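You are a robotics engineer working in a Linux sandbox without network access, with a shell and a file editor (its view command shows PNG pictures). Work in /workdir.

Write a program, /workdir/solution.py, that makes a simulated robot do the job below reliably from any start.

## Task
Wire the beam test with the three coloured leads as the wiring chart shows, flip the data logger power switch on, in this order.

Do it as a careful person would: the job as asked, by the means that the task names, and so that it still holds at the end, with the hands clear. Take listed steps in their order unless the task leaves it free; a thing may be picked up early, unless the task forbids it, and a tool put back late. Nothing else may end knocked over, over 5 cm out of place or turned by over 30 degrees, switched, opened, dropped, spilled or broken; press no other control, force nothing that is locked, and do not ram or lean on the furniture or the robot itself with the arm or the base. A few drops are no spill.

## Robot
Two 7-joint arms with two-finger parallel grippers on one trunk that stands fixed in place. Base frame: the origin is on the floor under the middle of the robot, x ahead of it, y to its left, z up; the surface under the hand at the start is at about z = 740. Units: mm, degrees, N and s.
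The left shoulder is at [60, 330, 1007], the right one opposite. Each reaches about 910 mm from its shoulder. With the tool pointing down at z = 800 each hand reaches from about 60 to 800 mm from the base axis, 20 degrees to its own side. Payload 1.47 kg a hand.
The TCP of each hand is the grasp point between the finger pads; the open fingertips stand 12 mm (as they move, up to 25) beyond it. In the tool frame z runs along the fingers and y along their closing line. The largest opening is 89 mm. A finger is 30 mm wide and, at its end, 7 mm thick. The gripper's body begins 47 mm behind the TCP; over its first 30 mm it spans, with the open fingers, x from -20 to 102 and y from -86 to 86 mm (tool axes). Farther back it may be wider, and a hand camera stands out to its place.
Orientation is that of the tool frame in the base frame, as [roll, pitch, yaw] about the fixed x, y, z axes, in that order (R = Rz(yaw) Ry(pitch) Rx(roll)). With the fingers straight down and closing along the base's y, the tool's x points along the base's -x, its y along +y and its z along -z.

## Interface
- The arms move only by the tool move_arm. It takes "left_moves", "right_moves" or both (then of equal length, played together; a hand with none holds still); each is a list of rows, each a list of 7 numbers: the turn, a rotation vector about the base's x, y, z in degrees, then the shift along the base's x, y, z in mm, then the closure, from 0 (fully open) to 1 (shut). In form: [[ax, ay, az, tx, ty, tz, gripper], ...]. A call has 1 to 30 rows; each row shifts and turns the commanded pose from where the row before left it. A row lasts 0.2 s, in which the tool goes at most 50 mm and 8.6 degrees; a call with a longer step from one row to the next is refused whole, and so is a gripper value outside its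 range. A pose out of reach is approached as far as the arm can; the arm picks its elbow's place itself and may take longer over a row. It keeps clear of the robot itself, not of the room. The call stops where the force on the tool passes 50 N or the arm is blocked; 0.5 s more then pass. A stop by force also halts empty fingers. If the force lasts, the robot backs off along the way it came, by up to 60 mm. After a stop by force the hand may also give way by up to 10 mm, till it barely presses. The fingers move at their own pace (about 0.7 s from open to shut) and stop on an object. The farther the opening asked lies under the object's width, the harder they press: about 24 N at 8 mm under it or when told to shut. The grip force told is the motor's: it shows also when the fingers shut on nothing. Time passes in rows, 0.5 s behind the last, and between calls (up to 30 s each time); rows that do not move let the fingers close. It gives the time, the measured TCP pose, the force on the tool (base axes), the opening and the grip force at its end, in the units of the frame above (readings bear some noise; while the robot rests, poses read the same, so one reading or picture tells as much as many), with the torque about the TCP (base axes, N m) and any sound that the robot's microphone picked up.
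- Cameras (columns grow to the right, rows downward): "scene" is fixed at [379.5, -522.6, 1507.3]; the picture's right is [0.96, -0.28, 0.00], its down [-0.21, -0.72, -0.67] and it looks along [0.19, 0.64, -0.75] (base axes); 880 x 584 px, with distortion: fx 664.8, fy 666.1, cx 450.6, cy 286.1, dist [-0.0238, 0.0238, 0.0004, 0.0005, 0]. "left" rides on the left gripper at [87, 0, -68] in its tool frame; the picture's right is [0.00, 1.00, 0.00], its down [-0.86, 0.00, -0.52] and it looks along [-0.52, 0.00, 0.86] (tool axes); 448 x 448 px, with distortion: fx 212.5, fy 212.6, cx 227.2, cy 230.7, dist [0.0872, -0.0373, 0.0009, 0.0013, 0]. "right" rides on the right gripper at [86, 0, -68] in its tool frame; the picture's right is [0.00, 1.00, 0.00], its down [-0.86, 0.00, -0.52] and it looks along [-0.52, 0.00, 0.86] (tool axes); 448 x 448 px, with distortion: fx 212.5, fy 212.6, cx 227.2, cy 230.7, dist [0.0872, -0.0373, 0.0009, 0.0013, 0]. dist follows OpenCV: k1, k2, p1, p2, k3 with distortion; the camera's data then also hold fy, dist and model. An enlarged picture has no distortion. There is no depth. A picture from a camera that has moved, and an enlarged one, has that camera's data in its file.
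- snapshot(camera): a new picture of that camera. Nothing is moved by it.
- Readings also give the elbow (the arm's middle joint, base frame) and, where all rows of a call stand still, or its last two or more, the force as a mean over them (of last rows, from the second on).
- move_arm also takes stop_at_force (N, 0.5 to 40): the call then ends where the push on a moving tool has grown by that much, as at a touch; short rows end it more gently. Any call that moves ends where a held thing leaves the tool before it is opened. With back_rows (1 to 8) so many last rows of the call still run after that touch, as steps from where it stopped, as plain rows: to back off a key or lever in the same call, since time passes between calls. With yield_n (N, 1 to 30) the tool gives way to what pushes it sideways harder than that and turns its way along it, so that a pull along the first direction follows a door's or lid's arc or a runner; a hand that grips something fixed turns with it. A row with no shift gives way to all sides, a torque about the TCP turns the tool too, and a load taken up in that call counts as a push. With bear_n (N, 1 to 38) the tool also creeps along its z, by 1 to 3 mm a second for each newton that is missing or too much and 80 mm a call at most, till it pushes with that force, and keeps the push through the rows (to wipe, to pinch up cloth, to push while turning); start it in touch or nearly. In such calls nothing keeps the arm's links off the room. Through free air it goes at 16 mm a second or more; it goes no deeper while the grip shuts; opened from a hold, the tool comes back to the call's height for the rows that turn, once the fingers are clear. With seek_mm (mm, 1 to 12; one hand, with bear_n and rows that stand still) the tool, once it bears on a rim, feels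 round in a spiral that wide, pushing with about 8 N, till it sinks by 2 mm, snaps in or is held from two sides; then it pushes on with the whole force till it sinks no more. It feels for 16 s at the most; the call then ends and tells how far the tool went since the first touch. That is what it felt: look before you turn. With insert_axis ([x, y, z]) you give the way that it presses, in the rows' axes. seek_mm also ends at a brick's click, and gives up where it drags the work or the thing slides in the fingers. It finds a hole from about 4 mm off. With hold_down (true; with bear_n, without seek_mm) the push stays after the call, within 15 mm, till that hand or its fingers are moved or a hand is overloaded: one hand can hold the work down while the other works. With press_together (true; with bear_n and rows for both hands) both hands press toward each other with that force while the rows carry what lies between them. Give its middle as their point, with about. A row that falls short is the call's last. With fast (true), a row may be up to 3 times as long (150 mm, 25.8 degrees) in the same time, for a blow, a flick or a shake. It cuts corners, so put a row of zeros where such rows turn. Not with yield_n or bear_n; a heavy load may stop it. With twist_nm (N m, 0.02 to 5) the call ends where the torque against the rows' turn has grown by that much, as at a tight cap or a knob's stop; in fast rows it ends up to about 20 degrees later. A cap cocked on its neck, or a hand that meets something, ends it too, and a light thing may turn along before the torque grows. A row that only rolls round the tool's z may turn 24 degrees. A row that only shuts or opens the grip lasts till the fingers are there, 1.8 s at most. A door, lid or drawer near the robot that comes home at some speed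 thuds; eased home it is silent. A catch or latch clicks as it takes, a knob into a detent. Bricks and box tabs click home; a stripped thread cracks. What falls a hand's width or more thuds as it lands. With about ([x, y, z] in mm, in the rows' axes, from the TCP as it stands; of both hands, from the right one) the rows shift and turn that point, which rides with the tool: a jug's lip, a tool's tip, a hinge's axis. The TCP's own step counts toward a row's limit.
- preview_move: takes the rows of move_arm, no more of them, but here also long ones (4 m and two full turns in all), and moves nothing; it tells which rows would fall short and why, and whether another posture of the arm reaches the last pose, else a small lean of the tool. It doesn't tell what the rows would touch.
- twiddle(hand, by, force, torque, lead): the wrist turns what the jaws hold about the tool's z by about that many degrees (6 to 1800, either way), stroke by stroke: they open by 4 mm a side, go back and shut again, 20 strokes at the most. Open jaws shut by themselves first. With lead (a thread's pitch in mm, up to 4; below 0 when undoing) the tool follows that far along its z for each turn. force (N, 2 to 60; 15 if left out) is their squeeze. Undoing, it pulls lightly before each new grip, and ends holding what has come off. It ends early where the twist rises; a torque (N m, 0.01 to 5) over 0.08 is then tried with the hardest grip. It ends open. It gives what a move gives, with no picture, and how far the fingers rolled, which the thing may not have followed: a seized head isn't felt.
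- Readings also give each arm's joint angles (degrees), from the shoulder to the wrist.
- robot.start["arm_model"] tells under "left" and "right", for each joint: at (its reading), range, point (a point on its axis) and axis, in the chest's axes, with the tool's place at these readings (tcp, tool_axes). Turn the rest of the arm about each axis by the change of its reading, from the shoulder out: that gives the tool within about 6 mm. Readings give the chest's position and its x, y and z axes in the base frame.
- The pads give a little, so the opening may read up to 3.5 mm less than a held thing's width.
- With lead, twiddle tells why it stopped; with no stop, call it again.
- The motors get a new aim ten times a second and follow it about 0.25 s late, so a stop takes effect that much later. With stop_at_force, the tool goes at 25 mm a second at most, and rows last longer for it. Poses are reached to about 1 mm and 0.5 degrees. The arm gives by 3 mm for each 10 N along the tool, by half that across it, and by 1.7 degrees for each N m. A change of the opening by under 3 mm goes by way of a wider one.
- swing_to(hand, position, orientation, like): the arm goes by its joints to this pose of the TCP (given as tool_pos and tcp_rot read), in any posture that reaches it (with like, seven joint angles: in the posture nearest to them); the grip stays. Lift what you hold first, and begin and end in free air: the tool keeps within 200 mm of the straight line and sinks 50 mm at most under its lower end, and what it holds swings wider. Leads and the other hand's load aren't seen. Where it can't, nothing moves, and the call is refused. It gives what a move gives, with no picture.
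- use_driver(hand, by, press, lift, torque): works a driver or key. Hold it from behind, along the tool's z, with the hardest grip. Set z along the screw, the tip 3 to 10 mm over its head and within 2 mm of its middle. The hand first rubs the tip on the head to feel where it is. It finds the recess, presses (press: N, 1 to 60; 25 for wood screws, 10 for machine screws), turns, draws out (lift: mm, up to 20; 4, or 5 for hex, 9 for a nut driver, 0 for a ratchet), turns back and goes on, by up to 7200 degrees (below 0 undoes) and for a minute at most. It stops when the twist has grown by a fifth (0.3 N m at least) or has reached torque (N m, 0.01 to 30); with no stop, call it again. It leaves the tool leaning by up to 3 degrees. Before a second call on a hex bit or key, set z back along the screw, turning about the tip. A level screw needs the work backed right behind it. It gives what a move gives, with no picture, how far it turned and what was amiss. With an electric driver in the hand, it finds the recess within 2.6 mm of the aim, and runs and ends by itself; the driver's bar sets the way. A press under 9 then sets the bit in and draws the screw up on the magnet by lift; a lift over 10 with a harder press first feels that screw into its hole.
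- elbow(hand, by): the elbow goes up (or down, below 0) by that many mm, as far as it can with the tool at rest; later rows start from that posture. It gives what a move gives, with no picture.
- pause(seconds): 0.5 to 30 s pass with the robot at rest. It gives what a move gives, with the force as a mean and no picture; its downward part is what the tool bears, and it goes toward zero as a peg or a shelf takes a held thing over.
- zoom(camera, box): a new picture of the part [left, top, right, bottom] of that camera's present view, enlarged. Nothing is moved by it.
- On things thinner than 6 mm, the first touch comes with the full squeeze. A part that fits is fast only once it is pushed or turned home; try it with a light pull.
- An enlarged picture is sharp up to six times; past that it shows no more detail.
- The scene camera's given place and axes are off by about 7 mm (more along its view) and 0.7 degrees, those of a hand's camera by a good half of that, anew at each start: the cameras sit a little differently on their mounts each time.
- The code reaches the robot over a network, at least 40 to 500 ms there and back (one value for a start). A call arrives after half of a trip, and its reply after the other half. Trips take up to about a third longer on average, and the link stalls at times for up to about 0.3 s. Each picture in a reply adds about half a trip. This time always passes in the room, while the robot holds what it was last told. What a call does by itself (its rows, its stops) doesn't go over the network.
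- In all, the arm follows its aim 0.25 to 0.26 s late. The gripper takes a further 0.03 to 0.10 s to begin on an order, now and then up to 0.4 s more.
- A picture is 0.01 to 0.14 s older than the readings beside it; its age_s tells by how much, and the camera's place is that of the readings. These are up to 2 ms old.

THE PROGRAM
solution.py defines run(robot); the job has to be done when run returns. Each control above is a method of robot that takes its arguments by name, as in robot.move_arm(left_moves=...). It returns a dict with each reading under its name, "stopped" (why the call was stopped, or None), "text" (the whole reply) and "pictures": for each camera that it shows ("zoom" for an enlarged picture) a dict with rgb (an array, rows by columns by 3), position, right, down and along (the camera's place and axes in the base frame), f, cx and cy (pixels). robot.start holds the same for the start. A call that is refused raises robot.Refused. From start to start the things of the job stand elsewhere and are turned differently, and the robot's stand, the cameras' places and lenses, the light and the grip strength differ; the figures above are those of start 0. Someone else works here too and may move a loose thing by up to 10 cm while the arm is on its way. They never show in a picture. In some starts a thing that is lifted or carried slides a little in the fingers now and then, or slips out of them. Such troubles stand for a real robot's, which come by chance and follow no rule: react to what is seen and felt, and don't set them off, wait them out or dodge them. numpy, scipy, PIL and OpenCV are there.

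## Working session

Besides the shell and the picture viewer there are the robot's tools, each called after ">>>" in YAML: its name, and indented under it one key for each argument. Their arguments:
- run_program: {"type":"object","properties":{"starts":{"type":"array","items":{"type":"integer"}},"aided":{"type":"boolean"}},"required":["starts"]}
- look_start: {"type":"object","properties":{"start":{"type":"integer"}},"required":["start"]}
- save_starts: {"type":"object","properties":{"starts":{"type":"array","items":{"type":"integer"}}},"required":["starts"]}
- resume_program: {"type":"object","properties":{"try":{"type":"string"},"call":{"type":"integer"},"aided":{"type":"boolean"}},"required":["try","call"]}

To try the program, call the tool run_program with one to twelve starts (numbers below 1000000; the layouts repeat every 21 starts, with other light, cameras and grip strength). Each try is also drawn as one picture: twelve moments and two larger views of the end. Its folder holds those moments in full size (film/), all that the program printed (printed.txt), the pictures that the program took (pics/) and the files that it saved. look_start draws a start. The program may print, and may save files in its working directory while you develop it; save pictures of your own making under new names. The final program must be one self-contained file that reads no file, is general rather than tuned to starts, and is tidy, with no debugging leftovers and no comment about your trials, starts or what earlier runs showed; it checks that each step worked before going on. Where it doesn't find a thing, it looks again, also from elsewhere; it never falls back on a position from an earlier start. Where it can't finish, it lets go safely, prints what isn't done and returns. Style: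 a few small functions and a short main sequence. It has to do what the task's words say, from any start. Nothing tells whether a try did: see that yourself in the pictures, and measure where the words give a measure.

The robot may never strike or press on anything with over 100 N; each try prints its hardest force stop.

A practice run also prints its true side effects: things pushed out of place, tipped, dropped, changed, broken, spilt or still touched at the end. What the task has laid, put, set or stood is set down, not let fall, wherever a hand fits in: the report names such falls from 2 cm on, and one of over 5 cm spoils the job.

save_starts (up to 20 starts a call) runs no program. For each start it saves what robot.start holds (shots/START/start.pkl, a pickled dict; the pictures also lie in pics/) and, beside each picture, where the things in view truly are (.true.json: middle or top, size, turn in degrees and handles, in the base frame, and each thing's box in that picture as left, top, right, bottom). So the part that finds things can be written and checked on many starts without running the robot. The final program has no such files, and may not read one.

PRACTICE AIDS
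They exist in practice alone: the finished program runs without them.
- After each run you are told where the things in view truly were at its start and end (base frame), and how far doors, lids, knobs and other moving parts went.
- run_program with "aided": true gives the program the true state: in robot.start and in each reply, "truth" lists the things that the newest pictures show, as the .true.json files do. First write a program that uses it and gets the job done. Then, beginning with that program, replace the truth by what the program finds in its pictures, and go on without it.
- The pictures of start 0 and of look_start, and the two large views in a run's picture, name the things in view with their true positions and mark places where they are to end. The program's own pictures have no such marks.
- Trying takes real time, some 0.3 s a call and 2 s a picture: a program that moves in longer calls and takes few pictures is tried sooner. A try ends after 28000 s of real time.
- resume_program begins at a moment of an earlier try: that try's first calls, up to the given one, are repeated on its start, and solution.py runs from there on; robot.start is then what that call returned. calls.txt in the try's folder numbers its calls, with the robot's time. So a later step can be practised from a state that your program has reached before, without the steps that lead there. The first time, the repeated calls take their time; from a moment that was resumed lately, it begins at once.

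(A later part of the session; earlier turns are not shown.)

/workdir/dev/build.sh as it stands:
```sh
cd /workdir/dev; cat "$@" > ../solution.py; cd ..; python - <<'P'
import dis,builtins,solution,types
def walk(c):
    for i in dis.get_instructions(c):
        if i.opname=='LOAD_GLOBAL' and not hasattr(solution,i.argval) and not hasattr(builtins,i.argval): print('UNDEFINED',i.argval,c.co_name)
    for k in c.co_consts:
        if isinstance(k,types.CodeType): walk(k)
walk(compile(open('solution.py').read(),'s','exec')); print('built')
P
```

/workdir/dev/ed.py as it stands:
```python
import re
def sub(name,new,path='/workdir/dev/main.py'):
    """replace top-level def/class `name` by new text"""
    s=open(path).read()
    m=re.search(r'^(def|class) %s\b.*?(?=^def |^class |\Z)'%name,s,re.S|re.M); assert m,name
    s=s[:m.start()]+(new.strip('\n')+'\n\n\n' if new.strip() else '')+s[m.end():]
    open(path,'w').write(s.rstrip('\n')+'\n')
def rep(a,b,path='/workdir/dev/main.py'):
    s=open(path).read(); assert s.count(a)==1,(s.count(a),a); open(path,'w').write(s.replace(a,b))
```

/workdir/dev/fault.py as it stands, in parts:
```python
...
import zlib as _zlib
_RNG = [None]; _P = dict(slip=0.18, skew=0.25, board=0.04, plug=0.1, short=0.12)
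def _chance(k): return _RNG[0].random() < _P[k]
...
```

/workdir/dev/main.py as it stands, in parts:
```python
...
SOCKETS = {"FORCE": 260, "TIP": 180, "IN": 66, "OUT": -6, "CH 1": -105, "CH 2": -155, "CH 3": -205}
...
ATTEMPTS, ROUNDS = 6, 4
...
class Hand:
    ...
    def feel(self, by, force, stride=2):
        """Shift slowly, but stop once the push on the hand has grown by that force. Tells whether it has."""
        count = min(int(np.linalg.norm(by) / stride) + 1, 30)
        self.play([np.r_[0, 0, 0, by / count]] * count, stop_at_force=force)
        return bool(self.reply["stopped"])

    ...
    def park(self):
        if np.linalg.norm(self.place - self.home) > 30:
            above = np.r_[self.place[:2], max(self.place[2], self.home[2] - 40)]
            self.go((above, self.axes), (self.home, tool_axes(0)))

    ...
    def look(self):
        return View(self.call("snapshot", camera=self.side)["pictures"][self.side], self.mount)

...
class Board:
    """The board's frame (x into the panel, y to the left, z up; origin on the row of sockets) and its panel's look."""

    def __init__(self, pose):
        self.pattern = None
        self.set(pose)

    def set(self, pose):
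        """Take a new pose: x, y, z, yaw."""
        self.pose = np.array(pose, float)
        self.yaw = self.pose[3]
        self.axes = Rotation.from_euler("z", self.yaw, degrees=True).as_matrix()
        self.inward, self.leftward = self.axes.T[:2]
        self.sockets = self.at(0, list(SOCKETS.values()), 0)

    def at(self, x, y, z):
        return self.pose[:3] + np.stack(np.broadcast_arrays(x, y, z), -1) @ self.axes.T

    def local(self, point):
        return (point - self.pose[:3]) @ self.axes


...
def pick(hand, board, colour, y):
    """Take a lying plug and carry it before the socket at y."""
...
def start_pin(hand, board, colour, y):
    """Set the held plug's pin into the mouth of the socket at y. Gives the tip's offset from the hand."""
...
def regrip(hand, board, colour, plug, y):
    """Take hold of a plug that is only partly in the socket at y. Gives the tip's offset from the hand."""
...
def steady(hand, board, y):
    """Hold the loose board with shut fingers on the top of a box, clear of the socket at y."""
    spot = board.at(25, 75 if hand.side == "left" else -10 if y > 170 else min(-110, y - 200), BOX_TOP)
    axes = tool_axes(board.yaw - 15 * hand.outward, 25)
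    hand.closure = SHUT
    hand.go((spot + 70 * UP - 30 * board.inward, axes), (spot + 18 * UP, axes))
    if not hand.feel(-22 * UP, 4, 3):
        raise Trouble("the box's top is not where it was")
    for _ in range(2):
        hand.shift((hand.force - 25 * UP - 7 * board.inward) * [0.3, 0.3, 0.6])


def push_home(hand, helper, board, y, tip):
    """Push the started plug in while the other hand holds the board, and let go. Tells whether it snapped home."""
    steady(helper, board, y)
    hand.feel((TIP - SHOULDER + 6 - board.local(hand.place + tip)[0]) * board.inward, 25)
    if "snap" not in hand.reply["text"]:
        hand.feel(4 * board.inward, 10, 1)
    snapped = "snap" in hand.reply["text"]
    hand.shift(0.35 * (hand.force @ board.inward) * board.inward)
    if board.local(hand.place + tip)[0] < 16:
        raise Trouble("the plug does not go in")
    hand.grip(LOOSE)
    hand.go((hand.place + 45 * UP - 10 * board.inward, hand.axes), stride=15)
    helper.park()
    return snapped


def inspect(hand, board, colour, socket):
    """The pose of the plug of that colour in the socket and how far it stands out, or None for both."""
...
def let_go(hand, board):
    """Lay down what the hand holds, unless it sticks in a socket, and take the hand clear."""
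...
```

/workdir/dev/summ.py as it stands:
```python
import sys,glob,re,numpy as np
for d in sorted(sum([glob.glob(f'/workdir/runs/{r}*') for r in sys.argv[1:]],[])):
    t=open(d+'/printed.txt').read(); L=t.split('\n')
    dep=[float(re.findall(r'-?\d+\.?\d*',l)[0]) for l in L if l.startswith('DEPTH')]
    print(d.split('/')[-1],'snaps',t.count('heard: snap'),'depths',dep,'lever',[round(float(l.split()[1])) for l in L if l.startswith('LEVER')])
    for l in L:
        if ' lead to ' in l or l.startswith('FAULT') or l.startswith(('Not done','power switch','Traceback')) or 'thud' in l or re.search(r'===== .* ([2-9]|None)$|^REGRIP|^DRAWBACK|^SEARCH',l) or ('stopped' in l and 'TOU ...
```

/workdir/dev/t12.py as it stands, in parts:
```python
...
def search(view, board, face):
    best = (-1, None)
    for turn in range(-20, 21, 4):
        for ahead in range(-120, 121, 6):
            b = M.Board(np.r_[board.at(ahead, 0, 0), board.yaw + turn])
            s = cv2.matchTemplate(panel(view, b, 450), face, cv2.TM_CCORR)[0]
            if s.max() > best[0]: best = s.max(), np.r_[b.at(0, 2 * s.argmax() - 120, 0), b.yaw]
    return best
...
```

```bash
cd /workdir/dev && bash build.sh main.py && cmp ../solution.py final_v4.py && echo restored; python summ.py 021 | cut -c1-130 | grep -v "FAULT board\|SEARCH\|FAULT skew\|FAULT plug\|no longer where it lay\|slipped out" | uniq -c | head -70
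```

```text
built
restored
      1 021_start6011 snaps 6 depths [13.7, 12.7, 12.9, 13.1, 13.0, 11.5] lever [-24, 24]
      1      FAULT slip pick 13 13
      1      ===== blue OUT 2
      1      FAULT slip pick 6 13
      1      FAULT slip aim 6 6
      1      ===== blue CH 2 4
      1 021_start9409 snaps 6 depths [12.2, 12.0, 12.5, 13.9, 12.4, 13.1] lever [-24, 24]
      1      FAULT slip start_pin 2 2
      1      REGRIP
      1      ===== red IN 3
      1      FAULT slip start_pin 2 2
      1      ===== blue OUT 2
      1      FAULT short
      1      REGRIP
      1      ===== yellow CH 1 2
      1 021_start9511 snaps 6 depths [13.2, 13.4, 11.5, 13.2, 12.1, 12.5] lever [-24, 23]
      1      FAULT slip pick 3 13
      1      FAULT slip pick 1 12
      1      REGRIP
      1      ===== blue OUT 4
      1      FAULT short
      1      REGRIP
      1      ===== blue CH 2 2
      1      FAULT slip pick 7 17
      1      ===== yellow CH 1 2
      1 021_start9613 snaps 6 depths [12.9, 13.1, 12.6, 13.7, 12.8, 13.8] lever [-24, 24]
      1      FAULT short
      1      REGRIP
      1      ===== blue OUT 2
      1      FAULT slip pick 9 13
      1      ===== blue CH 2 2
      1 021_start9715 snaps 6 depths [12.2, 13.0, 12.7, 14.4, 13.1, 14.1] lever [-25, 24]
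      1      FAULT slip start_pin 1 10
      1      ===== red IN 2
      1      FAULT slip pick 12 12
      1      FAULT short
      2      REGRIP
      1      red lead to TIP: the fingers did not shut on the plug
      1      REGRIP
      1      FAULT short
      1      ===== red TIP None
      1      DRAWBACK
      1      REGRIP
      1      ===== blue CH 2 2
      1      ===== yellow FORCE 2
      1 021_start9817 snaps 5 depths [13.0, 13.3, 12.0, 13.6, 13.4, 12.7] lever [-24, 24]
      1      FAULT slip start_pin 2 2
      1      ===== red TIP 2
      1      FAULT slip pick 2 13
      1      REGRIP
      1      FAULT short
      1      ===== blue CH 2 4
```

```bash
cd /workdir; grep -n "heard\|^GAP\|=====\|FAULT s\|REGRIP\|feel<push_home\|^DEPTH" runs/021_start9817/printed.txt | sed 's/ q \[[^]]*\]//' | cut -c1-190 | head -60; echo; grep -n "heard\|^GAP\|=====\|FAULT s\|REGRIP\|feel<push_home\|^DEPTH" runs/021_start9715/printed.txt | sed 's/ q \[[^]]*\]//' | cut -c1-190 | sed -n 7,32p
```

```text
69:FAULT skew 9.87085670691394 -2.0018207281612526
86:DEPTH [13.  65.9  0.3]
91:63 105.8 L feel<push_home<connect [668.9, 30.1, 816.0] 0 F [-14.0, 4.7, 1.6] w 14.9
92:64 107.4 L feel<push_home<connect [670.8, 30.2, 816.1] -1 F [-19.4, 6.6, 5.0] w 14.9 heard: snap
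106:GAP 0.75
107:===== red IN 1
132:FAULT slip start_pin 2 2
177:DEPTH [ 13.3 179.9  -0.5]
182:125 194.9 L feel<push_home<connect [678.6, 145.1, 814.8] 0 F [-8.4, 2.0, 1.8] w 14.7 heard: snap
196:GAP 2.25
197:===== red TIP 2
224:DEPTH [12.  -6.4  0.4]
229:157 244.3 L feel<push_home<connect [680.5, -40.9, 816.3] 0 F [-11.8, 4.3, 2.3] w 15.1 heard: snap
243:GAP 0.0
244:===== blue OUT 1
264:FAULT slip pick 2 13
307:FAULT skew 12.508367876679657 6.880773311118695
324:DEPTH [  13.6 -154.9   -0.7]
329:226 341.3 R feel<push_home<connect [678.0, -189.6, 817.9] 0 F [-17.5, -2.1, 2.2] w 14.7
330:227 342.6 R feel<push_home<connect [679.7, -189.9, 817.7] 1 F [0.2, -0.9, 0.3] w 14.7 stopped in row 3 (right hand): TOUCH
343:GAP 4.0
348:REGRIP
353:FAULT short
354:245 374.4 R feel<push_home<connect [672.3, -190.1, 812.6] 0 F [-10.1, -2.3, 4.5] w 14.9
355:246 375.8 R feel<push_home<connect [675.5, -189.8, 812.9] 0 F [-10.5, -3.7, 2.2] w 14.9
369:GAP 2.5
370:===== blue CH 2 4
398:DEPTH [ 13.4 259.8   0.2]
403:279 431.1 L feel<push_home<connect [680.3, 224.9, 814.7] 0 F [-13.7, 2.7, 4.9] w 14.7 heard: snap
415:GAP -0.25
416:===== yellow FORCE 1
444:DEPTH [  12.7 -105.1   -0. ]
449:312 485.6 R feel<push_home<connect [681.8, -140.2, 815.1] 1 F [-12.0, -3.5, 3.0] w 14.6 heard: snap
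463:GAP 1.5
464:===== yellow CH 1 1
473:GAP -0.25
474:===== yellow FORCE 0
482:GAP 2.25
483:===== red TIP 0
498:GAP -0.25
499:===== red IN 0
509:GAP 1.25
510:===== blue OUT 0
521:GAP 1.5
522:===== yellow CH 1 0
532:GAP 2.75
533:===== blue CH 2 0
545:363 551.1 R feel<switch_on [669.7, -293.8, 799.4] 1 F [-0.6, 1.3, 0.3] w 0.1 heard: click stopped in row 22 (right hand): TOUCH

163:FAULT slip pick 12 12
211:DEPTH [ 13.  179.8  -0.2]
216:FAULT short
217:152 240.8 L feel<push_home<connect [650.8, 294.8, 816.2] 1 F [-2.2, 1.9, 1.9] w 14.8
218:153 242.5 L feel<push_home<connect [653.7, 294.8, 816.6] 1 F [-5.0, 0.5, 0.0] w 14.8
232:GAP 10.75
237:REGRIP
242:171 277.7 L feel<push_home<connect [666.8, 294.7, 816.8] 0 F [-16.2, 3.2, 5.7] w 15.0
243:172 279.1 L feel<push_home<connect [669.0, 295.0, 816.9] 0 F [-21.0, 2.3, 5.8] w 15.0
262:GAP 9.25
267:REGRIP
272:192 317.5 L feel<push_home<connect [673.4, 295.4, 816.8] -1 F [-20.6, 1.2, 6.5] w 14.7
273:193 319.1 L feel<push_home<connect [678.7, 295.3, 816.9] -1 F [-20.9, 2.2, 7.4] w 14.7
292:GAP 3.75
317:GAP 4.75
322:REGRIP
327:FAULT short
328:228 380.8 L feel<push_home<connect [680.6, 295.9, 815.2] -1 F [-8.9, 0.9, 1.9] w 14.8
329:229 382.5 L feel<push_home<connect [684.6, 295.7, 815.4] -2 F [-8.7, 0.5, 1.4] w 14.8 heard: snap
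334:===== red TIP None
348:FAULT skew -5.646577109210216 5.189004215444834
374:DEPTH [12.7 -5.6 -1.8]
379:264 441.8 L feel<push_home<connect [687.8, 109.5, 814.5] -2 F [-10.7, 2.4, 1.4] w 14.8
380:265 443.4 L feel<push_home<connect [688.6, 109.7, 814.5] -2 F [-1.9, 1.1, -0.8] w 14.8 heard: snap stopped in row 4 (left hand): TOUCH
394:GAP 2.25
395:===== blue OUT 1
```

```bash
cd /workdir/dev; cat > t16.py <<'E'
import re,glob,sys,collections
out=collections.Counter(); ex=[]
for f in sorted(sum([glob.glob(f'/workdir/runs/{r}*/printed.txt') for r in sys.argv[1:]],[])):
    cur=[]; skip=False; kind='plain'
    for l in open(f):
        if l.startswith('FAULT short'): skip=True
        if l.startswith('FAULT skew'): kind='skew'
        if l.startswith('REGRIP'): kind='regrip'
        if re.search(r'[LR] feel<(push_home|press)',l):
            F=re.search(r'F \[([^\]]*)\]',l).group(1).split(',')
            cur.append('%d/%d%s%s'%(float(F[0]),float(F[2]),'S'*('snap' in l),'T'*('TOUCH' in l)))
        elif 'heard: snap' in l: print('other snap',f[14:30],l[:60])
        if cur and (l.startswith(('GAP','=====')) or ' lead to ' in l):
            if not skip:
                out[kind,len(cur),'S' in cur[-1]]+=1
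                if len(cur)>1: ex.append(kind[0]+':'+' '.join(cur))
            cur=[]; skip=False; kind='plain'
print(sorted(out.items())); print(' | '.join(ex))
E
python t16.py 012 013; python t16.py 015 016 021
```

```text
other snap 012_start12/prin 63 106.5 L call<feel<push_home [681.4, 188.3, 814.4] 0 F [-9
other snap 012_start12/prin 93 154.2 L call<feel<push_home [683.4, 303.2, 816.1] -1 F [-
other snap 012_start12/prin 123 202.3 L call<feel<push_home [679.8, 117.0, 814.6] -1 F [
other snap 012_start12/prin 155 254.3 R call<feel<push_home [679.5, -32.1, 815.1] 0 F [-
other snap 012_start12/prin 186 307.5 L call<feel<push_home [684.2, 383.5, 815.1] -2 F [
other snap 012_start12/prin 217 361.3 R call<feel<push_home [679.2, 17.7, 815.4] 0 F [-9
other snap 012_start2/print 63 107.2 L call<feel<push_home [677.7, 131.0, 815.7] 0 F [-1
other snap 012_start2/print 93 156.6 L call<feel<push_home [680.3, 245.0, 815.0] 0 F [-1
other snap 012_start2/print 129 214.4 L call<feel<push_home [678.3, 58.5, 815.6] 0 F [-1
other snap 012_start2/print 160 267.6 R call<feel<push_home [677.6, -90.2, 814.6] 1 F [-
other snap 012_start2/print 191 322.4 L call<feel<push_home [679.9, 325.0, 814.5] 0 F [-
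other snap 012_start2/print 222 377.6 R call<feel<push_home [678.6, -39.9, 815.3] 0 F [-
other snap 012_start3/print 62 104.3 L call<feel<push_home [673.7, 82.3, 815.5] 2 F [-11
other snap 012_start3/print 92 152.0 L call<feel<push_home [672.1, 197.4, 816.4] 0 F [-1
other snap 012_start3/print 122 199.9 L call<feel<push_home [674.7, 10.8, 814.7] 0 F [-1
other snap 012_start3/print 153 252.1 R call<feel<push_home [674.5, -137.6, 815.1] 1 F [
other snap 012_start3/print 184 305.7 L call<feel<push_home [670.1, 277.2, 815.6] 0 F [-
other snap 012_start3/print 215 359.8 R call<feel<push_home [673.2, -88.2, 815.2] 2 F [-
other snap 012_start9/print 62 107.9 L call<feel<push_home [680.6, 37.7, 815.4] -1 F [-1
other snap 012_start9/print 92 157.5 L call<feel<push_home [683.4, 151.9, 815.3] -1 F [-
other snap 012_start9/print 122 207.8 L call<feel<push_home [679.7, -33.8, 814.8] -1 F [
other snap 012_start9/print 153 262.7 R call<feel<push_home [674.2, -182.5, 814.9] -1 F 
other snap 012_start9/print 184 318.8 L call<feel<push_home [684.2, 232.5, 815.0] -2 F [
other snap 012_start9/print 215 375.5 R call<feel<push_home [675.3, -132.7, 815.3] 0 F [
[(('plain', 1, True), 70), (('plain', 2, False), 1), (('plain', 2, True), 2)]
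p:-9/1 -17/3S | p:-10/1 -13/2S | p:-13/3 1/0T
other snap 015_start1001/pr 201 349.9 L _fplay<feel<push_home [679.7, 148.8, 815.4] 0 F 
other snap 015_start1001/pr 231 404.5 L _fplay<feel<push_home [680.4, -36.8, 814.7] 0 F 
other snap 015_start1001/pr 262 462.0 R _fplay<feel<push_home [681.4, -186.0, 814.9] 0 F
other snap 015_start1001/pr 293 522.2 L _fplay<feel<push_home [682.1, 229.2, 815.1] 0 F 
other snap 015_start1001/pr 375 659.4 R _fplay<feel<push_home [683.0, -136.3, 814.2] 1 F
other snap 015_start2002/pr 93 178.0 L _fplay<feel<push_home [682.1, 27.3, 816.4] 0 F [-
other snap 015_start2002/pr 123 233.4 L _fplay<feel<push_home [688.2, 142.2, 815.0] -1 F
other snap 015_start2002/pr 170 321.6 L _fplay<feel<push_home [682.2, -45.3, 815.5] 0 F 
other snap 015_start2002/pr 201 381.3 R _fplay<feel<push_home [682.1, -192.8, 814.9] 0 F
other snap 015_start2002/pr 271 500.8 L _fplay<feel<push_home [688.7, 221.8, 817.8] -1 F
other snap 015_start2002/pr 324 602.5 R _fplay<feel<push_home [682.7, -142.2, 815.3] 0 F
other snap 015_start3003/pr 64 109.1 L _fplay<feel<push_home [679.1, 130.6, 816.1] 1 F [
other snap 015_start3003/pr 107 173.5 L _fplay<feel<push_home [673.9, 244.8, 816.0] 0 F 
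other snap 015_start3003/pr 177 285.7 L _fplay<feel<push_home [674.0, 58.0, 816.6] 0 F [
other snap 015_start3003/pr 209 339.6 R _fplay<feel<push_home [670.5, -90.0, 815.3] 1 F 
other snap 015_start3003/pr 240 394.0 L _fplay<feel<push_home [679.3, 325.1, 814.6] 0 F 
other snap 015_start3003/pr 329 535.3 R _fplay<feel<push_home [692.1, -40.3, 816.1] 2 F 
other snap 015_start4005/pr 80 134.1 L _fplay<feel<push_home [679.5, 80.5, 815.9] 0 F [-
other snap 015_start4005/pr 127 209.5 L _fplay<feel<push_home [680.9, 194.1, 816.1] 0 F 
other snap 015_start4005/pr 241 370.1 L _fplay<feel<push_home [675.8, 7.5, 816.8] 0 F [-
other snap 015_start4005/pr 316 484.1 R _fplay<feel<push_home [676.5, -139.9, 814.8] 0 F
other snap 015_start4005/pr 347 535.6 L _fplay<feel<push_home [682.7, 274.9, 815.8] -1 F
other snap 015_start4005/pr 431 666.0 R _fplay<feel<push_home [676.5, -90.0, 815.0] 0 F 
other snap 015_start5007/pr 63 104.1 L _fplay<feel<push_home [678.4, 38.4, 814.7] -1 F [
other snap 015_start5007/pr 139 210.3 L _fplay<feel<push_home [674.9, 152.2, 815.1] -1 F
other snap 015_start5007/pr 209 319.3 L _fplay<feel<push_home [679.1, -34.4, 816.6] -2 F
other snap 015_start5007/pr 416 636.3 L _fplay<feel<push_home [692.5, 231.6, 818.3] -2 F
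other snap 015_start5007/pr 493 752.9 R _fplay<feel<push_home [682.5, -132.8, 815.2] 0 F
other snap 015_start5007/pr 529 803.9 R _fplay<feel<push_home [684.6, -182.5, 816.2] 0 F
other snap 015_start6011/pr 63 102.4 L _fplay<feel<push_home [677.8, 80.7, 815.6] 0 F [-
other snap 015_start6011/pr 178 261.1 L _fplay<feel<push_home [678.9, 194.5, 816.5] 0 F 
other snap 015_start6011/pr 205 307.0 L _fplay<feel<push_home [680.0, 8.3, 815.5] 0 F [-
other snap 015_start6011/pr 343 502.6 R _fplay<feel<push_home [677.2, -139.5, 814.6] 0 F
other snap 015_start6011/pr 371 554.7 L _fplay<feel<push_home [685.1, 274.7, 814.2] -1 F
other snap 015_start6011/pr 415 628.5 R _fplay<feel<push_home [682.9, -89.9, 815.4] 0 F 
other snap 015_start7013/pr 63 104.4 L _fplay<feel<push_home [679.3, 30.7, 817.9] 0 F [-
other snap 015_start7013/pr 235 367.5 L _fplay<feel<push_home [686.8, -41.2, 815.0] -2 F
other snap 015_start7013/pr 266 418.8 R _fplay<feel<push_home [684.8, -189.7, 815.2] -1 
other snap 015_start7013/pr 297 471.0 L _fplay<feel<push_home [696.1, 224.8, 815.5] -2 F
other snap 015_start7013/pr 494 760.3 L _fplay<feel<push_home [698.0, 142.8, 816.3] -1 F
other snap 015_start7013/pr 910 1318.8 R _fplay<feel<push_home [695.1, -140.7, 816.1] -2
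other snap 015_start8017/pr 109 177.4 L _fplay<feel<push_home [678.1, 80.4, 815.2] 0 F [
other snap 015_start8017/pr 139 226.4 L _fplay<feel<push_home [677.7, 195.0, 815.5] 0 F 
other snap 015_start8017/pr 374 583.1 R _fplay<feel<push_home [679.9, -139.8, 816.8] 1 F
other snap 015_start8017/pr 402 636.3 L _fplay<feel<push_home [680.0, 274.6, 816.1] 0 F 
other snap 015_start8017/pr 481 769.7 R _fplay<feel<push_home [676.2, -189.4, 815.2] 0 F
[(('plain', 1, True), 45), (('plain', 2, True), 5), (('regrip', 1, True), 10), (('regrip', 2, False), 2), (('skew', 1, True), 16), (('skew', 2, False), 6), (('skew', 2, True), 5)]
s:-9/-1 -13/0S | p:-12/0 -16/2S | s:-16/4 0/0T | p:-11/0 -14/0S | p:-10/2 -15/3S | s:-14/2 3/-1T | s:-9/0 -13/1S | s:-14/4 -2/0T | p:-9/0 -14/2S | s:-17/4 -17/4 | p:-10/0 -10/0S | s:-10/-1 -10/0S | r:-16/5 -21/5 | r:-20/6 -20/7 | s:-10/1 -1/0ST | s:-16/4 -13/3 | s:-14/1 -19/5S | s:-17/2 0/0T
```

```bash
cd /workdir/dev; for d in ../runs/01[23]*; do grep -c "heard: snap" $d/printed.txt; done | sort | uniq -c; grep -oh "heard: [a-z, ]*" ../runs/0[12]*/printed.txt | sed 's/ stopped.*//' | sort | uniq -c; cat > /tmp/e.py <<'E'
import sys,re; sys.path.insert(0,'/workdir/dev')
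from ed import *
rep("""    if "snap" not in hand.reply["text"]:
        hand.feel(4 * board.inward, 10, 1)
    snapped""","""    for _ in range(2):
        if "snap" in hand.reply["text"] or hand.reply["stopped"]:
            break
        side_load = hand.force - (hand.force @ board.inward) * board.inward
        hand.feel(3 * board.inward + side_load * [0.15, 0.15, 0.3], 10, 1)
    snapped""")
sub('connect','''
def is_seated(gap, snaps):
    """A plug must look seated and have been heard to snap home, or else have gone no deeper in several pushes."""
    return gap < 6 if any(snaps) else gap < 3.5 and len(snaps) > 3


def connect(hands, board, colour, socket):
    """Work until a plug of that colour is seated in the socket. Gives the number of goes, or None if it is not."""
    y, snaps = SOCKETS[socket], board.snaps[socket]
    hand, helper = hands if y > -50 else hands[::-1]
    for attempt in range(ATTEMPTS):
        try:
            helper.park()
            plug, gap = inspect(hand, board, colour, socket)
            if plug is None:
                pick(hand, board, colour, y)
                tip = start_pin(hand, board, colour, y)
                snaps.clear()
            elif is_seated(gap, snaps):
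                return attempt
            else:
                tip = regrip(hand, board, colour, plug, y)
            snaps.append(push_home(hand, helper, board, y, tip))
        except Trouble as trouble:
            print(f"{colour} lead to {socket}: {trouble}")
            let_go(hand, board)
            let_go(helper, board)
    return None
''')
rep("or else have gone no deeper in several pushes.","or else have been pushed several times.")
rep('''    """The board's frame (x into the panel, y to the left, z up; origin on the row of sockets) and its panel's look."""
''','''    """The test board. Its frame has x into the panel, y to the left, z up and its origin on the row of sockets."""
''')
rep("""        self.pattern = None
""","""        self.pattern = None  # how its panel looks
        self.snaps = {socket: [] for socket in SOCKETS}  # for each push of a socket's plug, whether it snapped
""")
rep("_P = dict(slip=0.18, skew=0.25, board=0.04, plug=0.1, short=0.12)","_P = dict(slip=0.12, skew=0.5, board=0.02, plug=0.05, short=0.1)",'/workdir/dev/fault.py')
E
python /tmp/e.py; awk 'length>120{print FNR": "length}' main.py; bash build.sh main.py dbg.py fault.py
```

```text
     16 6
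     38 heard: click
    264 heard: snap
built
```

>>> run_program:
  starts: [9817,9715,9919,10021,10123,10225]
  aided: true

```text
start 9817: the program ran to its end; ended at 540 s after 345 calls; force stops 0; side effects: none; picture: runs/022_start9817/film.png
truly, at the start (base frame, mm): red signal lead middle [625.0, 135.0, 755.0]; red plug middle [637.0, 262.0, 759.0], turned -38.0 degrees; red plug middle [638.0, 8.0, 759.0], turned -142.0 degrees; blue signal lead middle [625.0, -205.0, 755.0]; blue plug middle [637.0, -78.0, 759.0], turned -38.0 degrees; blue plug middle [638.0, -332.0, 759.0], turned -142.0 degrees; yellow signal lead middle [546.0, -38.0, 754.0]; yellow plug middle [555.0, 211.0, 759.0], turned 0.0 degrees; yellow plug middle [555.0, -281.0, 759.0], turned 180.0 degrees; data logger power switch middle [686.0, -295.0, 783.0], turned to -0.0 degrees (shut 0.0, open 44.0); folded blue t-shirt middle [842.0, -499.0, 779.0], turned 91.0 degrees; green t-shirt middle [860.0, -499.0, 801.0], its own corners (two of the hem, then the upper outer ends) [[740.0, -523.0, 802.0], [742.0, -458.0, 799.0], [828.0, -429.0, 799.0], [827.0, -572.0, 801.0]], the middle of its top edge [734.0, -502.0, 797.0], 27% lying open; beam test board middle [640.0, -35.0, 813.0], turned -90.0 degrees
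truly, at the end (base frame, mm): red signal lead middle [676.0, 90.0, 776.0]; red plug middle [713.0, 145.0, 794.0], turned -92.0 degrees; red plug middle [710.0, 31.0, 794.0], turned -92.0 degrees; blue signal lead middle [664.0, -115.0, 780.0]; blue plug middle [707.0, -41.0, 794.0], turned -92.0 degrees; blue plug middle [703.0, -190.0, 794.0], turned -92.0 degrees; yellow signal lead middle [614.0, 39.0, 769.0]; yellow plug middle [716.0, 225.0, 794.0], turned -92.0 degrees; yellow plug middle [704.0, -140.0, 794.0], turned -92.0 degrees; data logger power switch middle [689.0, -306.0, 783.0], turned to 44.0 degrees (shut 0.0, open 44.0); beam test board middle [652.0, -33.0, 813.0], turned -92.0 degrees
truly, parts that move: data logger power switch turns from 0 (shut) to 44 (open) degrees: -0 at the start, -0 to 44 on the way, 44 at the end
                                                                                                                                                                                                                                                                                                                                                                                                                                                                                                                                                                                                                                                                                                                                                                                                                                                                                                                                                                                                                                                                                                                                                                                                                                                                                                                                                                                                                                                                                                                                                                                                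                                                                                                                                                                                                                                                                                                                                                                                                                                                                                                                                                                                                                                                                                                                                                                                                                                                                                                                                                                                                  .

start 9715: the program ran to its end; ended at 610 s after 378 calls; force stops 0; side effects: none; picture: runs/022_start9715/film.png
truly, at the start (base frame, mm): red signal lead middle [613.0, 284.0, 755.0]; red plug middle [623.0, 412.0, 759.0], turned -38.0 degrees; red plug middle [627.0, 158.0, 759.0], turned -141.0 degrees; blue signal lead middle [618.0, -56.0, 755.0]; blue plug middle [628.0, 72.0, 759.0], turned -38.0 degrees; blue plug middle [633.0, -182.0, 759.0], turned -141.0 degrees; yellow signal lead middle [536.0, 110.0, 754.0]; yellow plug middle [541.0, 359.0, 759.0], turned 1.0 degrees; yellow plug middle [550.0, -133.0, 759.0], turned -179.0 degrees; data logger power switch middle [681.0, -145.0, 783.0], turned to -0.0 degrees (shut 0.0, open 44.0); beam test board middle [630.0, 115.0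, 813.0], turned -89.0 degrees
truly, at the end (base frame, mm): red signal lead middle [654.0, 240.0, 776.0]; red plug middle [690.0, 296.0, 794.0], turned -90.0 degrees; red plug middle [691.0, 181.0, 794.0], turned -90.0 degrees; blue signal lead middle [651.0, 35.0, 781.0]; blue plug middle [691.0, 110.0, 794.0], turned -90.0 degrees; blue plug middle [692.0, -40.0, 794.0], turned -90.0 degrees; yellow signal lead middle [595.0, 185.0, 770.0]; yellow plug middle [689.0, 375.0, 794.0], turned -90.0 degrees; yellow plug middle [691.0, 10.0, 794.0], turned -89.0 degrees; data logger power switch middle [682.0, -156.0, 783.0], turned to 44.0 degrees (shut 0.0, open 44.0); beam test board middle [635.0, 115.0, 813.0], turned -90.0 degrees; folded blue t-shirt middle [842.0, -349.0, 779.0], turned 91.0 degrees; green t-shirt middle [860.0, -349.0, 801.0], its own corners (two of the hem, then the upper outer ends) [[740.0, -373.0, 802.0], [742.0, -308.0, 799.0], [828.0, -279.0, 799.0], [827.0, -422.0, 801.0]], the middle of its top edge [734.0, -352.0, 797.0], 27% lying open; folded blue t-shirt middle [849.0, -354.0, 758.0], turned 89.0 degrees; shirt board middle [845.0, -350.0, 744.0], turned -90.0 degrees
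truly, parts that move: data logger power switch turns from 0 (shut) to 44 (open) degrees: -0 at the start, -0 to 44 on the way, 44 at the end
                                                                                                                                                                                                                                                                                                                                                                                                                                                                                                                                                                                                                                                                                                                                                                                                                                                                                                                                                                                                                                                                                                                                                                                                                                                                                                                                                                                                                                                                                                                                                                                                                                                                                                                                                                                                                                                                                                                                                                                                                                                                                                                                                                                                                                                                                                                                                 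                                                                                                                                                                                                                                                 .

start 9919: the program ran to its end; ended at 482 s after 320 calls; force stops 0; side effects: none; picture: runs/022_start9919/film.png
truly, at the start (base frame, mm): red signal lead middle [630.0, 132.0, 755.0]; red plug middle [642.0, 259.0, 759.0], turned -38.0 degrees; red plug middle [642.0, 6.0, 759.0], turned -142.0 degrees; blue signal lead middle [630.0, -208.0, 755.0]; blue plug middle [642.0, -81.0, 759.0], turned -38.0 degrees; blue plug middle [643.0, -334.0, 759.0], turned -142.0 degrees; yellow signal lead middle [550.0, -41.0, 754.0]; yellow plug middle [559.0, 208.0, 759.0], turned 0.0 degrees; yellow plug middle [560.0, -284.0, 759.0], turned -180.0 degrees; data logger power switch middle [691.0, -298.0, 783.0], turned to -0.0 degrees (shut 0.0, open 44.0)
truly, at the end (base frame, mm): red signal lead middle [664.0, 87.0, 776.0]; red plug middle [701.0, 143.0, 794.0], turned -90.0 degrees; red plug middle [699.0, 28.0, 794.0], turned -90.0 degrees; blue signal lead middle [660.0, -119.0, 779.0]; blue plug middle [701.0, -43.0, 794.0], turned -90.0 degrees; blue plug middle [701.0, -193.0, 794.0], turned -90.0 degrees; yellow signal lead middle [605.0, 33.0, 770.0]; yellow plug middle [700.0, 222.0, 794.0], turned -90.0 degrees; yellow plug middle [701.0, -142.0, 794.0], turned -90.0 degrees; data logger power switch middle [691.0, -309.0, 783.0], turned to 44.0 degrees (shut 0.0, open 44.0); beam test board middle [645.0, -38.0, 813.0], turned -90.0 degrees
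truly, parts that move: data logger power switch turns from 0 (shut) to 44 (open) degrees: -0 at the start, -0 to 44 on the way, 44 at the end
                                                                                                                                                                                                                                                                                                                                                                                                                                                                                                                                                                                                                                                                                                                                                                                                                                                                                                                                                                                                                                                                                                                                                                                                                                                                                                                                                                                                                                                                                                                                                                                                                                                                                                                                                                                                                                                                                                                                                                                                                                                                                                                                                                                                                                                                                                                                                 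                                                                                                                                                                                                                                                 .

start 10021: the program ran to its end; ended at 550 s after 367 calls; force stops 0; side effects: none; picture: runs/022_start10021/film.png
truly, at the start (base frame, mm): red signal lead middle [616.0, 236.0, 755.0]; red plug middle [628.0, 363.0, 759.0], turned -38.0 degrees; red plug middle [629.0, 110.0, 759.0], turned -142.0 degrees; blue signal lead middle [617.0, -104.0, 755.0]; blue plug middle [629.0, 23.0, 759.0], turned -38.0 degrees; blue plug middle [629.0, -230.0, 759.0], turned -142.0 degrees; yellow signal lead middle [537.0, 63.0, 754.0]; yellow plug middle [546.0, 312.0, 759.0], turned 0.0 degrees; yellow plug middle [547.0, -180.0, 759.0], turned -180.0 degrees; data logger power switch middle [678.0, -194.0, 783.0], turned to -0.0 degrees (shut 0.0, open 44.0); beam test board middle [631.0, 66.0, 813.0], turned -90.0 degrees
truly, at the end (base frame, mm): red signal lead middle [651.0, 192.0, 777.0]; red plug middle [687.0, 247.0, 794.0], turned -90.0 degrees; red plug middle [687.0, 133.0, 794.0], turned -90.0 degrees; blue signal lead middle [648.0, -14.0, 782.0]; blue plug middle [687.0, 61.0, 794.0], turned -90.0 degrees; blue plug middle [688.0, -88.0, 794.0], turned -90.0 degrees; yellow signal lead middle [592.0, 137.0, 770.0]; yellow plug middle [687.0, 327.0, 794.0], turned -90.0 degrees; yellow plug middle [688.0, -38.0, 794.0], turned -90.0 degrees; data logger power switch middle [678.0, -205.0, 783.0], turned to 44.0 degrees (shut 0.0, open 44.0); beam test board middle [632.0, 66.0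, 813.0], turned -90.0 degrees; folded blue t-shirt middle [842.0, -399.0, 779.0], turned 91.0 degrees; green t-shirt middle [860.0, -399.0, 801.0], its own corners (two of the hem, then the upper outer ends) [[740.0, -423.0, 802.0], [742.0, -358.0, 799.0], [828.0, -329.0, 799.0], [827.0, -472.0, 801.0]], the middle of its top edge [734.0, -402.0, 797.0], 27% lying open; folded blue t-shirt middle [849.0, -404.0, 758.0], turned 89.0 degrees; shirt board middle [845.0, -400.0, 744.0], turned -90.0 degrees
truly, parts that move: data logger power switch turns from 0 (shut) to 44 (open) degrees: -0 at the start, -0 to 44 on the way, 44 at the end
                                                                                                                                                                                                                                                                                                                                                                                                                                                                                                                                                                                                                                                                                                                                                                                                                                                                                                                                                                                                                                                                                                                                                                                                                                                                                                                                                                                                                                                                                                                                                                                                                                                                                                                                                                                                                   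                                                                                                                                                                                                                                                                                                                                                                                                                                                                                                                                                                                                                                                                                                                                                                               .

start 10123: the program ran to its end; ended at 503 s after 329 calls; force stops 0; side effects: none; picture: runs/022_start10123/film.png
truly, at the start (base frame, mm): red signal lead middle [625.0, 185.0, 755.0]; red plug middle [637.0, 312.0, 759.0], turned -38.0 degrees; red plug middle [638.0, 58.0, 759.0], turned -142.0 degrees; blue signal lead middle [625.0, -155.0, 755.0]; blue plug middle [637.0, -28.0, 759.0], turned -38.0 degrees; blue plug middle [638.0, -282.0, 759.0], turned -142.0 degrees; yellow signal lead middle [546.0, 12.0, 754.0]; yellow plug middle [555.0, 261.0, 759.0], turned 0.0 degrees; yellow plug middle [555.0, -231.0, 759.0], turned 180.0 degrees; data logger power switch middle [686.0, -245.0, 783.0], turned to -0.0 degrees (shut 0.0, open 44.0)
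truly, at the end (base frame, mm): red signal lead middle [665.0, 140.0, 778.0]; red plug middle [701.0, 195.0, 794.0], turned -91.0 degrees; red plug middle [699.0, 81.0, 794.0], turned -90.0 degrees; blue signal lead middle [659.0, -66.0, 784.0]; blue plug middle [699.0, 9.0, 794.0], turned -91.0 degrees; blue plug middle [698.0, -140.0, 794.0], turned -90.0 degrees; yellow signal lead middle [604.0, 86.0, 770.0]; yellow plug middle [701.0, 275.0, 794.0], turned -90.0 degrees; yellow plug middle [698.0, -90.0, 794.0], turned -90.0 degrees; data logger power switch middle [687.0, -257.0, 783.0], turned to 44.0 degrees (shut 0.0, open 44.0); beam test board middle [643.0, 15.0, 813.0], turned -90.0 degrees; folded blue t-shirt middle [842.0, -449.0, 779.0], turned 91.0 degrees; green t-shirt middle [860.0, -449.0, 801.0], its own corners (two of the hem, then the upper outer ends) [[740.0, -473.0, 802.0], [742.0, -408.0, 799.0], [828.0, -379.0, 799.0], [827.0, -522.0, 801.0]], the middle of its top edge [734.0, -452.0, 797.0], 27% lying open
truly, parts that move: data logger power switch turns from 0 (shut) to 44 (open) degrees: -0 at the start, -0 to 44 on the way, 44 at the end
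                                                                                                                                                                                                                                                                                                                                                                                                                                                                                                                                                                                                                                                                                                                                                                                                                                                                                                                                                                                                                                                                                                                                                                                                                                                                                                                                                                                                                                                                                                                                                                                                                                                                                                                                                                                                                                                                                                                                                                                                                                                                                                                                                                                                                                                                                                                                                                                                                                                                                                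                                                                                                  .

start 10225: the program ran to its end; ended at 771 s after 456 calls; force stops 0; side effects: none; picture: runs/022_start10225/film.png
truly, at the start (base frame, mm): red signal lead middle [625.0, 135.0, 755.0]; red plug middle [637.0, 262.0, 759.0], turned -38.0 degrees; red plug middle [638.0, 8.0, 759.0], turned -142.0 degrees; blue signal lead middle [625.0, -205.0, 755.0]; blue plug middle [637.0, -78.0, 759.0], turned -38.0 degrees; blue plug middle [638.0, -332.0, 759.0], turned -142.0 degrees; yellow signal lead middle [546.0, -38.0, 754.0]; yellow plug middle [555.0, 211.0, 759.0], turned 0.0 degrees; yellow plug middle [555.0, -281.0, 759.0], turned 180.0 degrees; data logger power switch middle [686.0, -295.0, 783.0], turned to -0.0 degrees (shut 0.0, open 44.0); beam test board middle [640.0, -35.0, 813.0], turned -90.0 degrees
truly, at the end (base frame, mm): red signal lead middle [671.0, 90.0, 776.0]; red plug middle [708.0, 145.0, 794.0], turned -91.0 degrees; red plug middle [707.0, 31.0, 794.0], turned -91.0 degrees; blue signal lead middle [662.0, -116.0, 775.0]; blue plug middle [706.0, -41.0, 794.0], turned -91.0 degrees; blue plug middle [705.0, -190.0, 794.0], turned -91.0 degrees; yellow signal lead middle [611.0, 36.0, 769.0]; yellow plug middle [709.0, 225.0, 794.0], turned -91.0 degrees; yellow plug middle [705.0, -140.0, 794.0], turned -91.0 degrees; data logger power switch middle [694.0, -307.0, 783.0], turned to 44.0 degrees (shut 0.0, open 44.0); beam test board middle [651.0, -35.0, 813.0], turned -91.0 degrees
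truly, parts that move: data logger power switch turns from 0 (shut) to 44 (open) degrees: -0 at the start, -0 to 44 on the way, 44 at the end
                                                                                                                                                                                                                                                                                                                                                                                                                                                                                                                                                                                                                                                                                                                                                                                                                                                                                                                                                                                                                                                                                                                                                                                                                                                                                                                                                                                                                                                                                                                                                                                                                                                                                                                                                                                                                                                                                                                                                                                                                                                                                                                                                                                                                                                                                                                                                 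                                                                                                                                                                                                                                                 .
```

```bash
cd /workdir/dev && bash build.sh main.py; python t16.py 022; python summ.py 022 | cut -c1-130 | grep -v "FAULT\|SEARCH\|no longer where it lay\|slipped out" | uniq -c | head -50
```

```text
built
[(('plain', 1, True), 18), (('plain', 2, True), 2), (('regrip', 1, True), 7), (('regrip', 2, True), 2), (('skew', 1, False), 1), (('skew', 1, True), 6), (('skew', 2, False), 1), (('skew', 3, False), 4), (('skew', 5, False), 1)]
p:-10/0 -11/1S | p:-11/2 -12/0S | s:-18/3 -16/4 -21/1 | s:-12/1 -16/2 -1/1T | s:-9/1 -3/2T -11/1 -13/0 0/-2T | s:-10/3 -15/2 -16/3 | r:-9/2 -10/3S | s:-15/3 -1/2T | r:-20/9 -16/4S | s:-16/4 -18/2 0/-1T
      1 022_start10021 snaps 6 depths [12.7, 13.5, 13.1, 13.5, 12.6, 13.0] lever [-24, 24]
      1      ===== blue OUT 4
      1      REGRIP
      1      ===== yellow FORCE 2
      1 022_start10123 snaps 6 depths [13.8, 12.6, 13.2, 13.6, 12.5, 12.4] lever [-24, 24]
      1      REGRIP
      1      ===== blue OUT 2
      1      REGRIP
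      1      ===== blue CH 2 2
      1 022_start10225 snaps 6 depths [10.8, 10.8, 12.5, 9.1, 15.8, 12.6, 12.4] lever [-24, 24]
      2      REGRIP
      1      ===== red IN 3
      1      REGRIP
      1      ===== red TIP 2
      5      DRAWBACK
      1      REGRIP
      1      ===== blue CH 2 4
      1      REGRIP
      1      ===== yellow FORCE 2
      1 022_start9715 snaps 6 depths [11.7, 13.2, 12.6, 13.3, 12.8, 13.0] lever [-24, 23]
      1      ===== red IN 2
      1      REGRIP
      1      ===== red TIP 4
      1 022_start9817 snaps 6 depths [10.8, 12.7, 11.9, 13.9, 12.3, 11.9] lever [-24, 24]
      1      REGRIP
      1      ===== red IN 2
      1      REGRIP
      1      ===== yellow FORCE 3
      1      DRAWBACK
      1 022_start9919 snaps 6 depths [12.8, 12.5, 13.2, 13.7, 13.5, 12.6] lever [-25, 24]
      1      ===== red TIP 2
      1      ===== yellow CH 1 2
```

```bash
cd /workdir && cmp solution.py dev/main.py && cp solution.py dev/final_v5.py && grep -c "truth\|_Spy\|FAULT\|open(" solution.py; python -c "
print([(s, s%21) for s in [210000,231003,252006,273008,294011,315013,336014,357016,378019,420001,630012,840015]])"
```

```text
0
[(210000, 0), (231003, 3), (252006, 6), (273008, 8), (294011, 11), (315013, 13), (336014, 14), (357016, 16), (378019, 19), (420001, 1), (630012, 12), (840015, 15)]
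```

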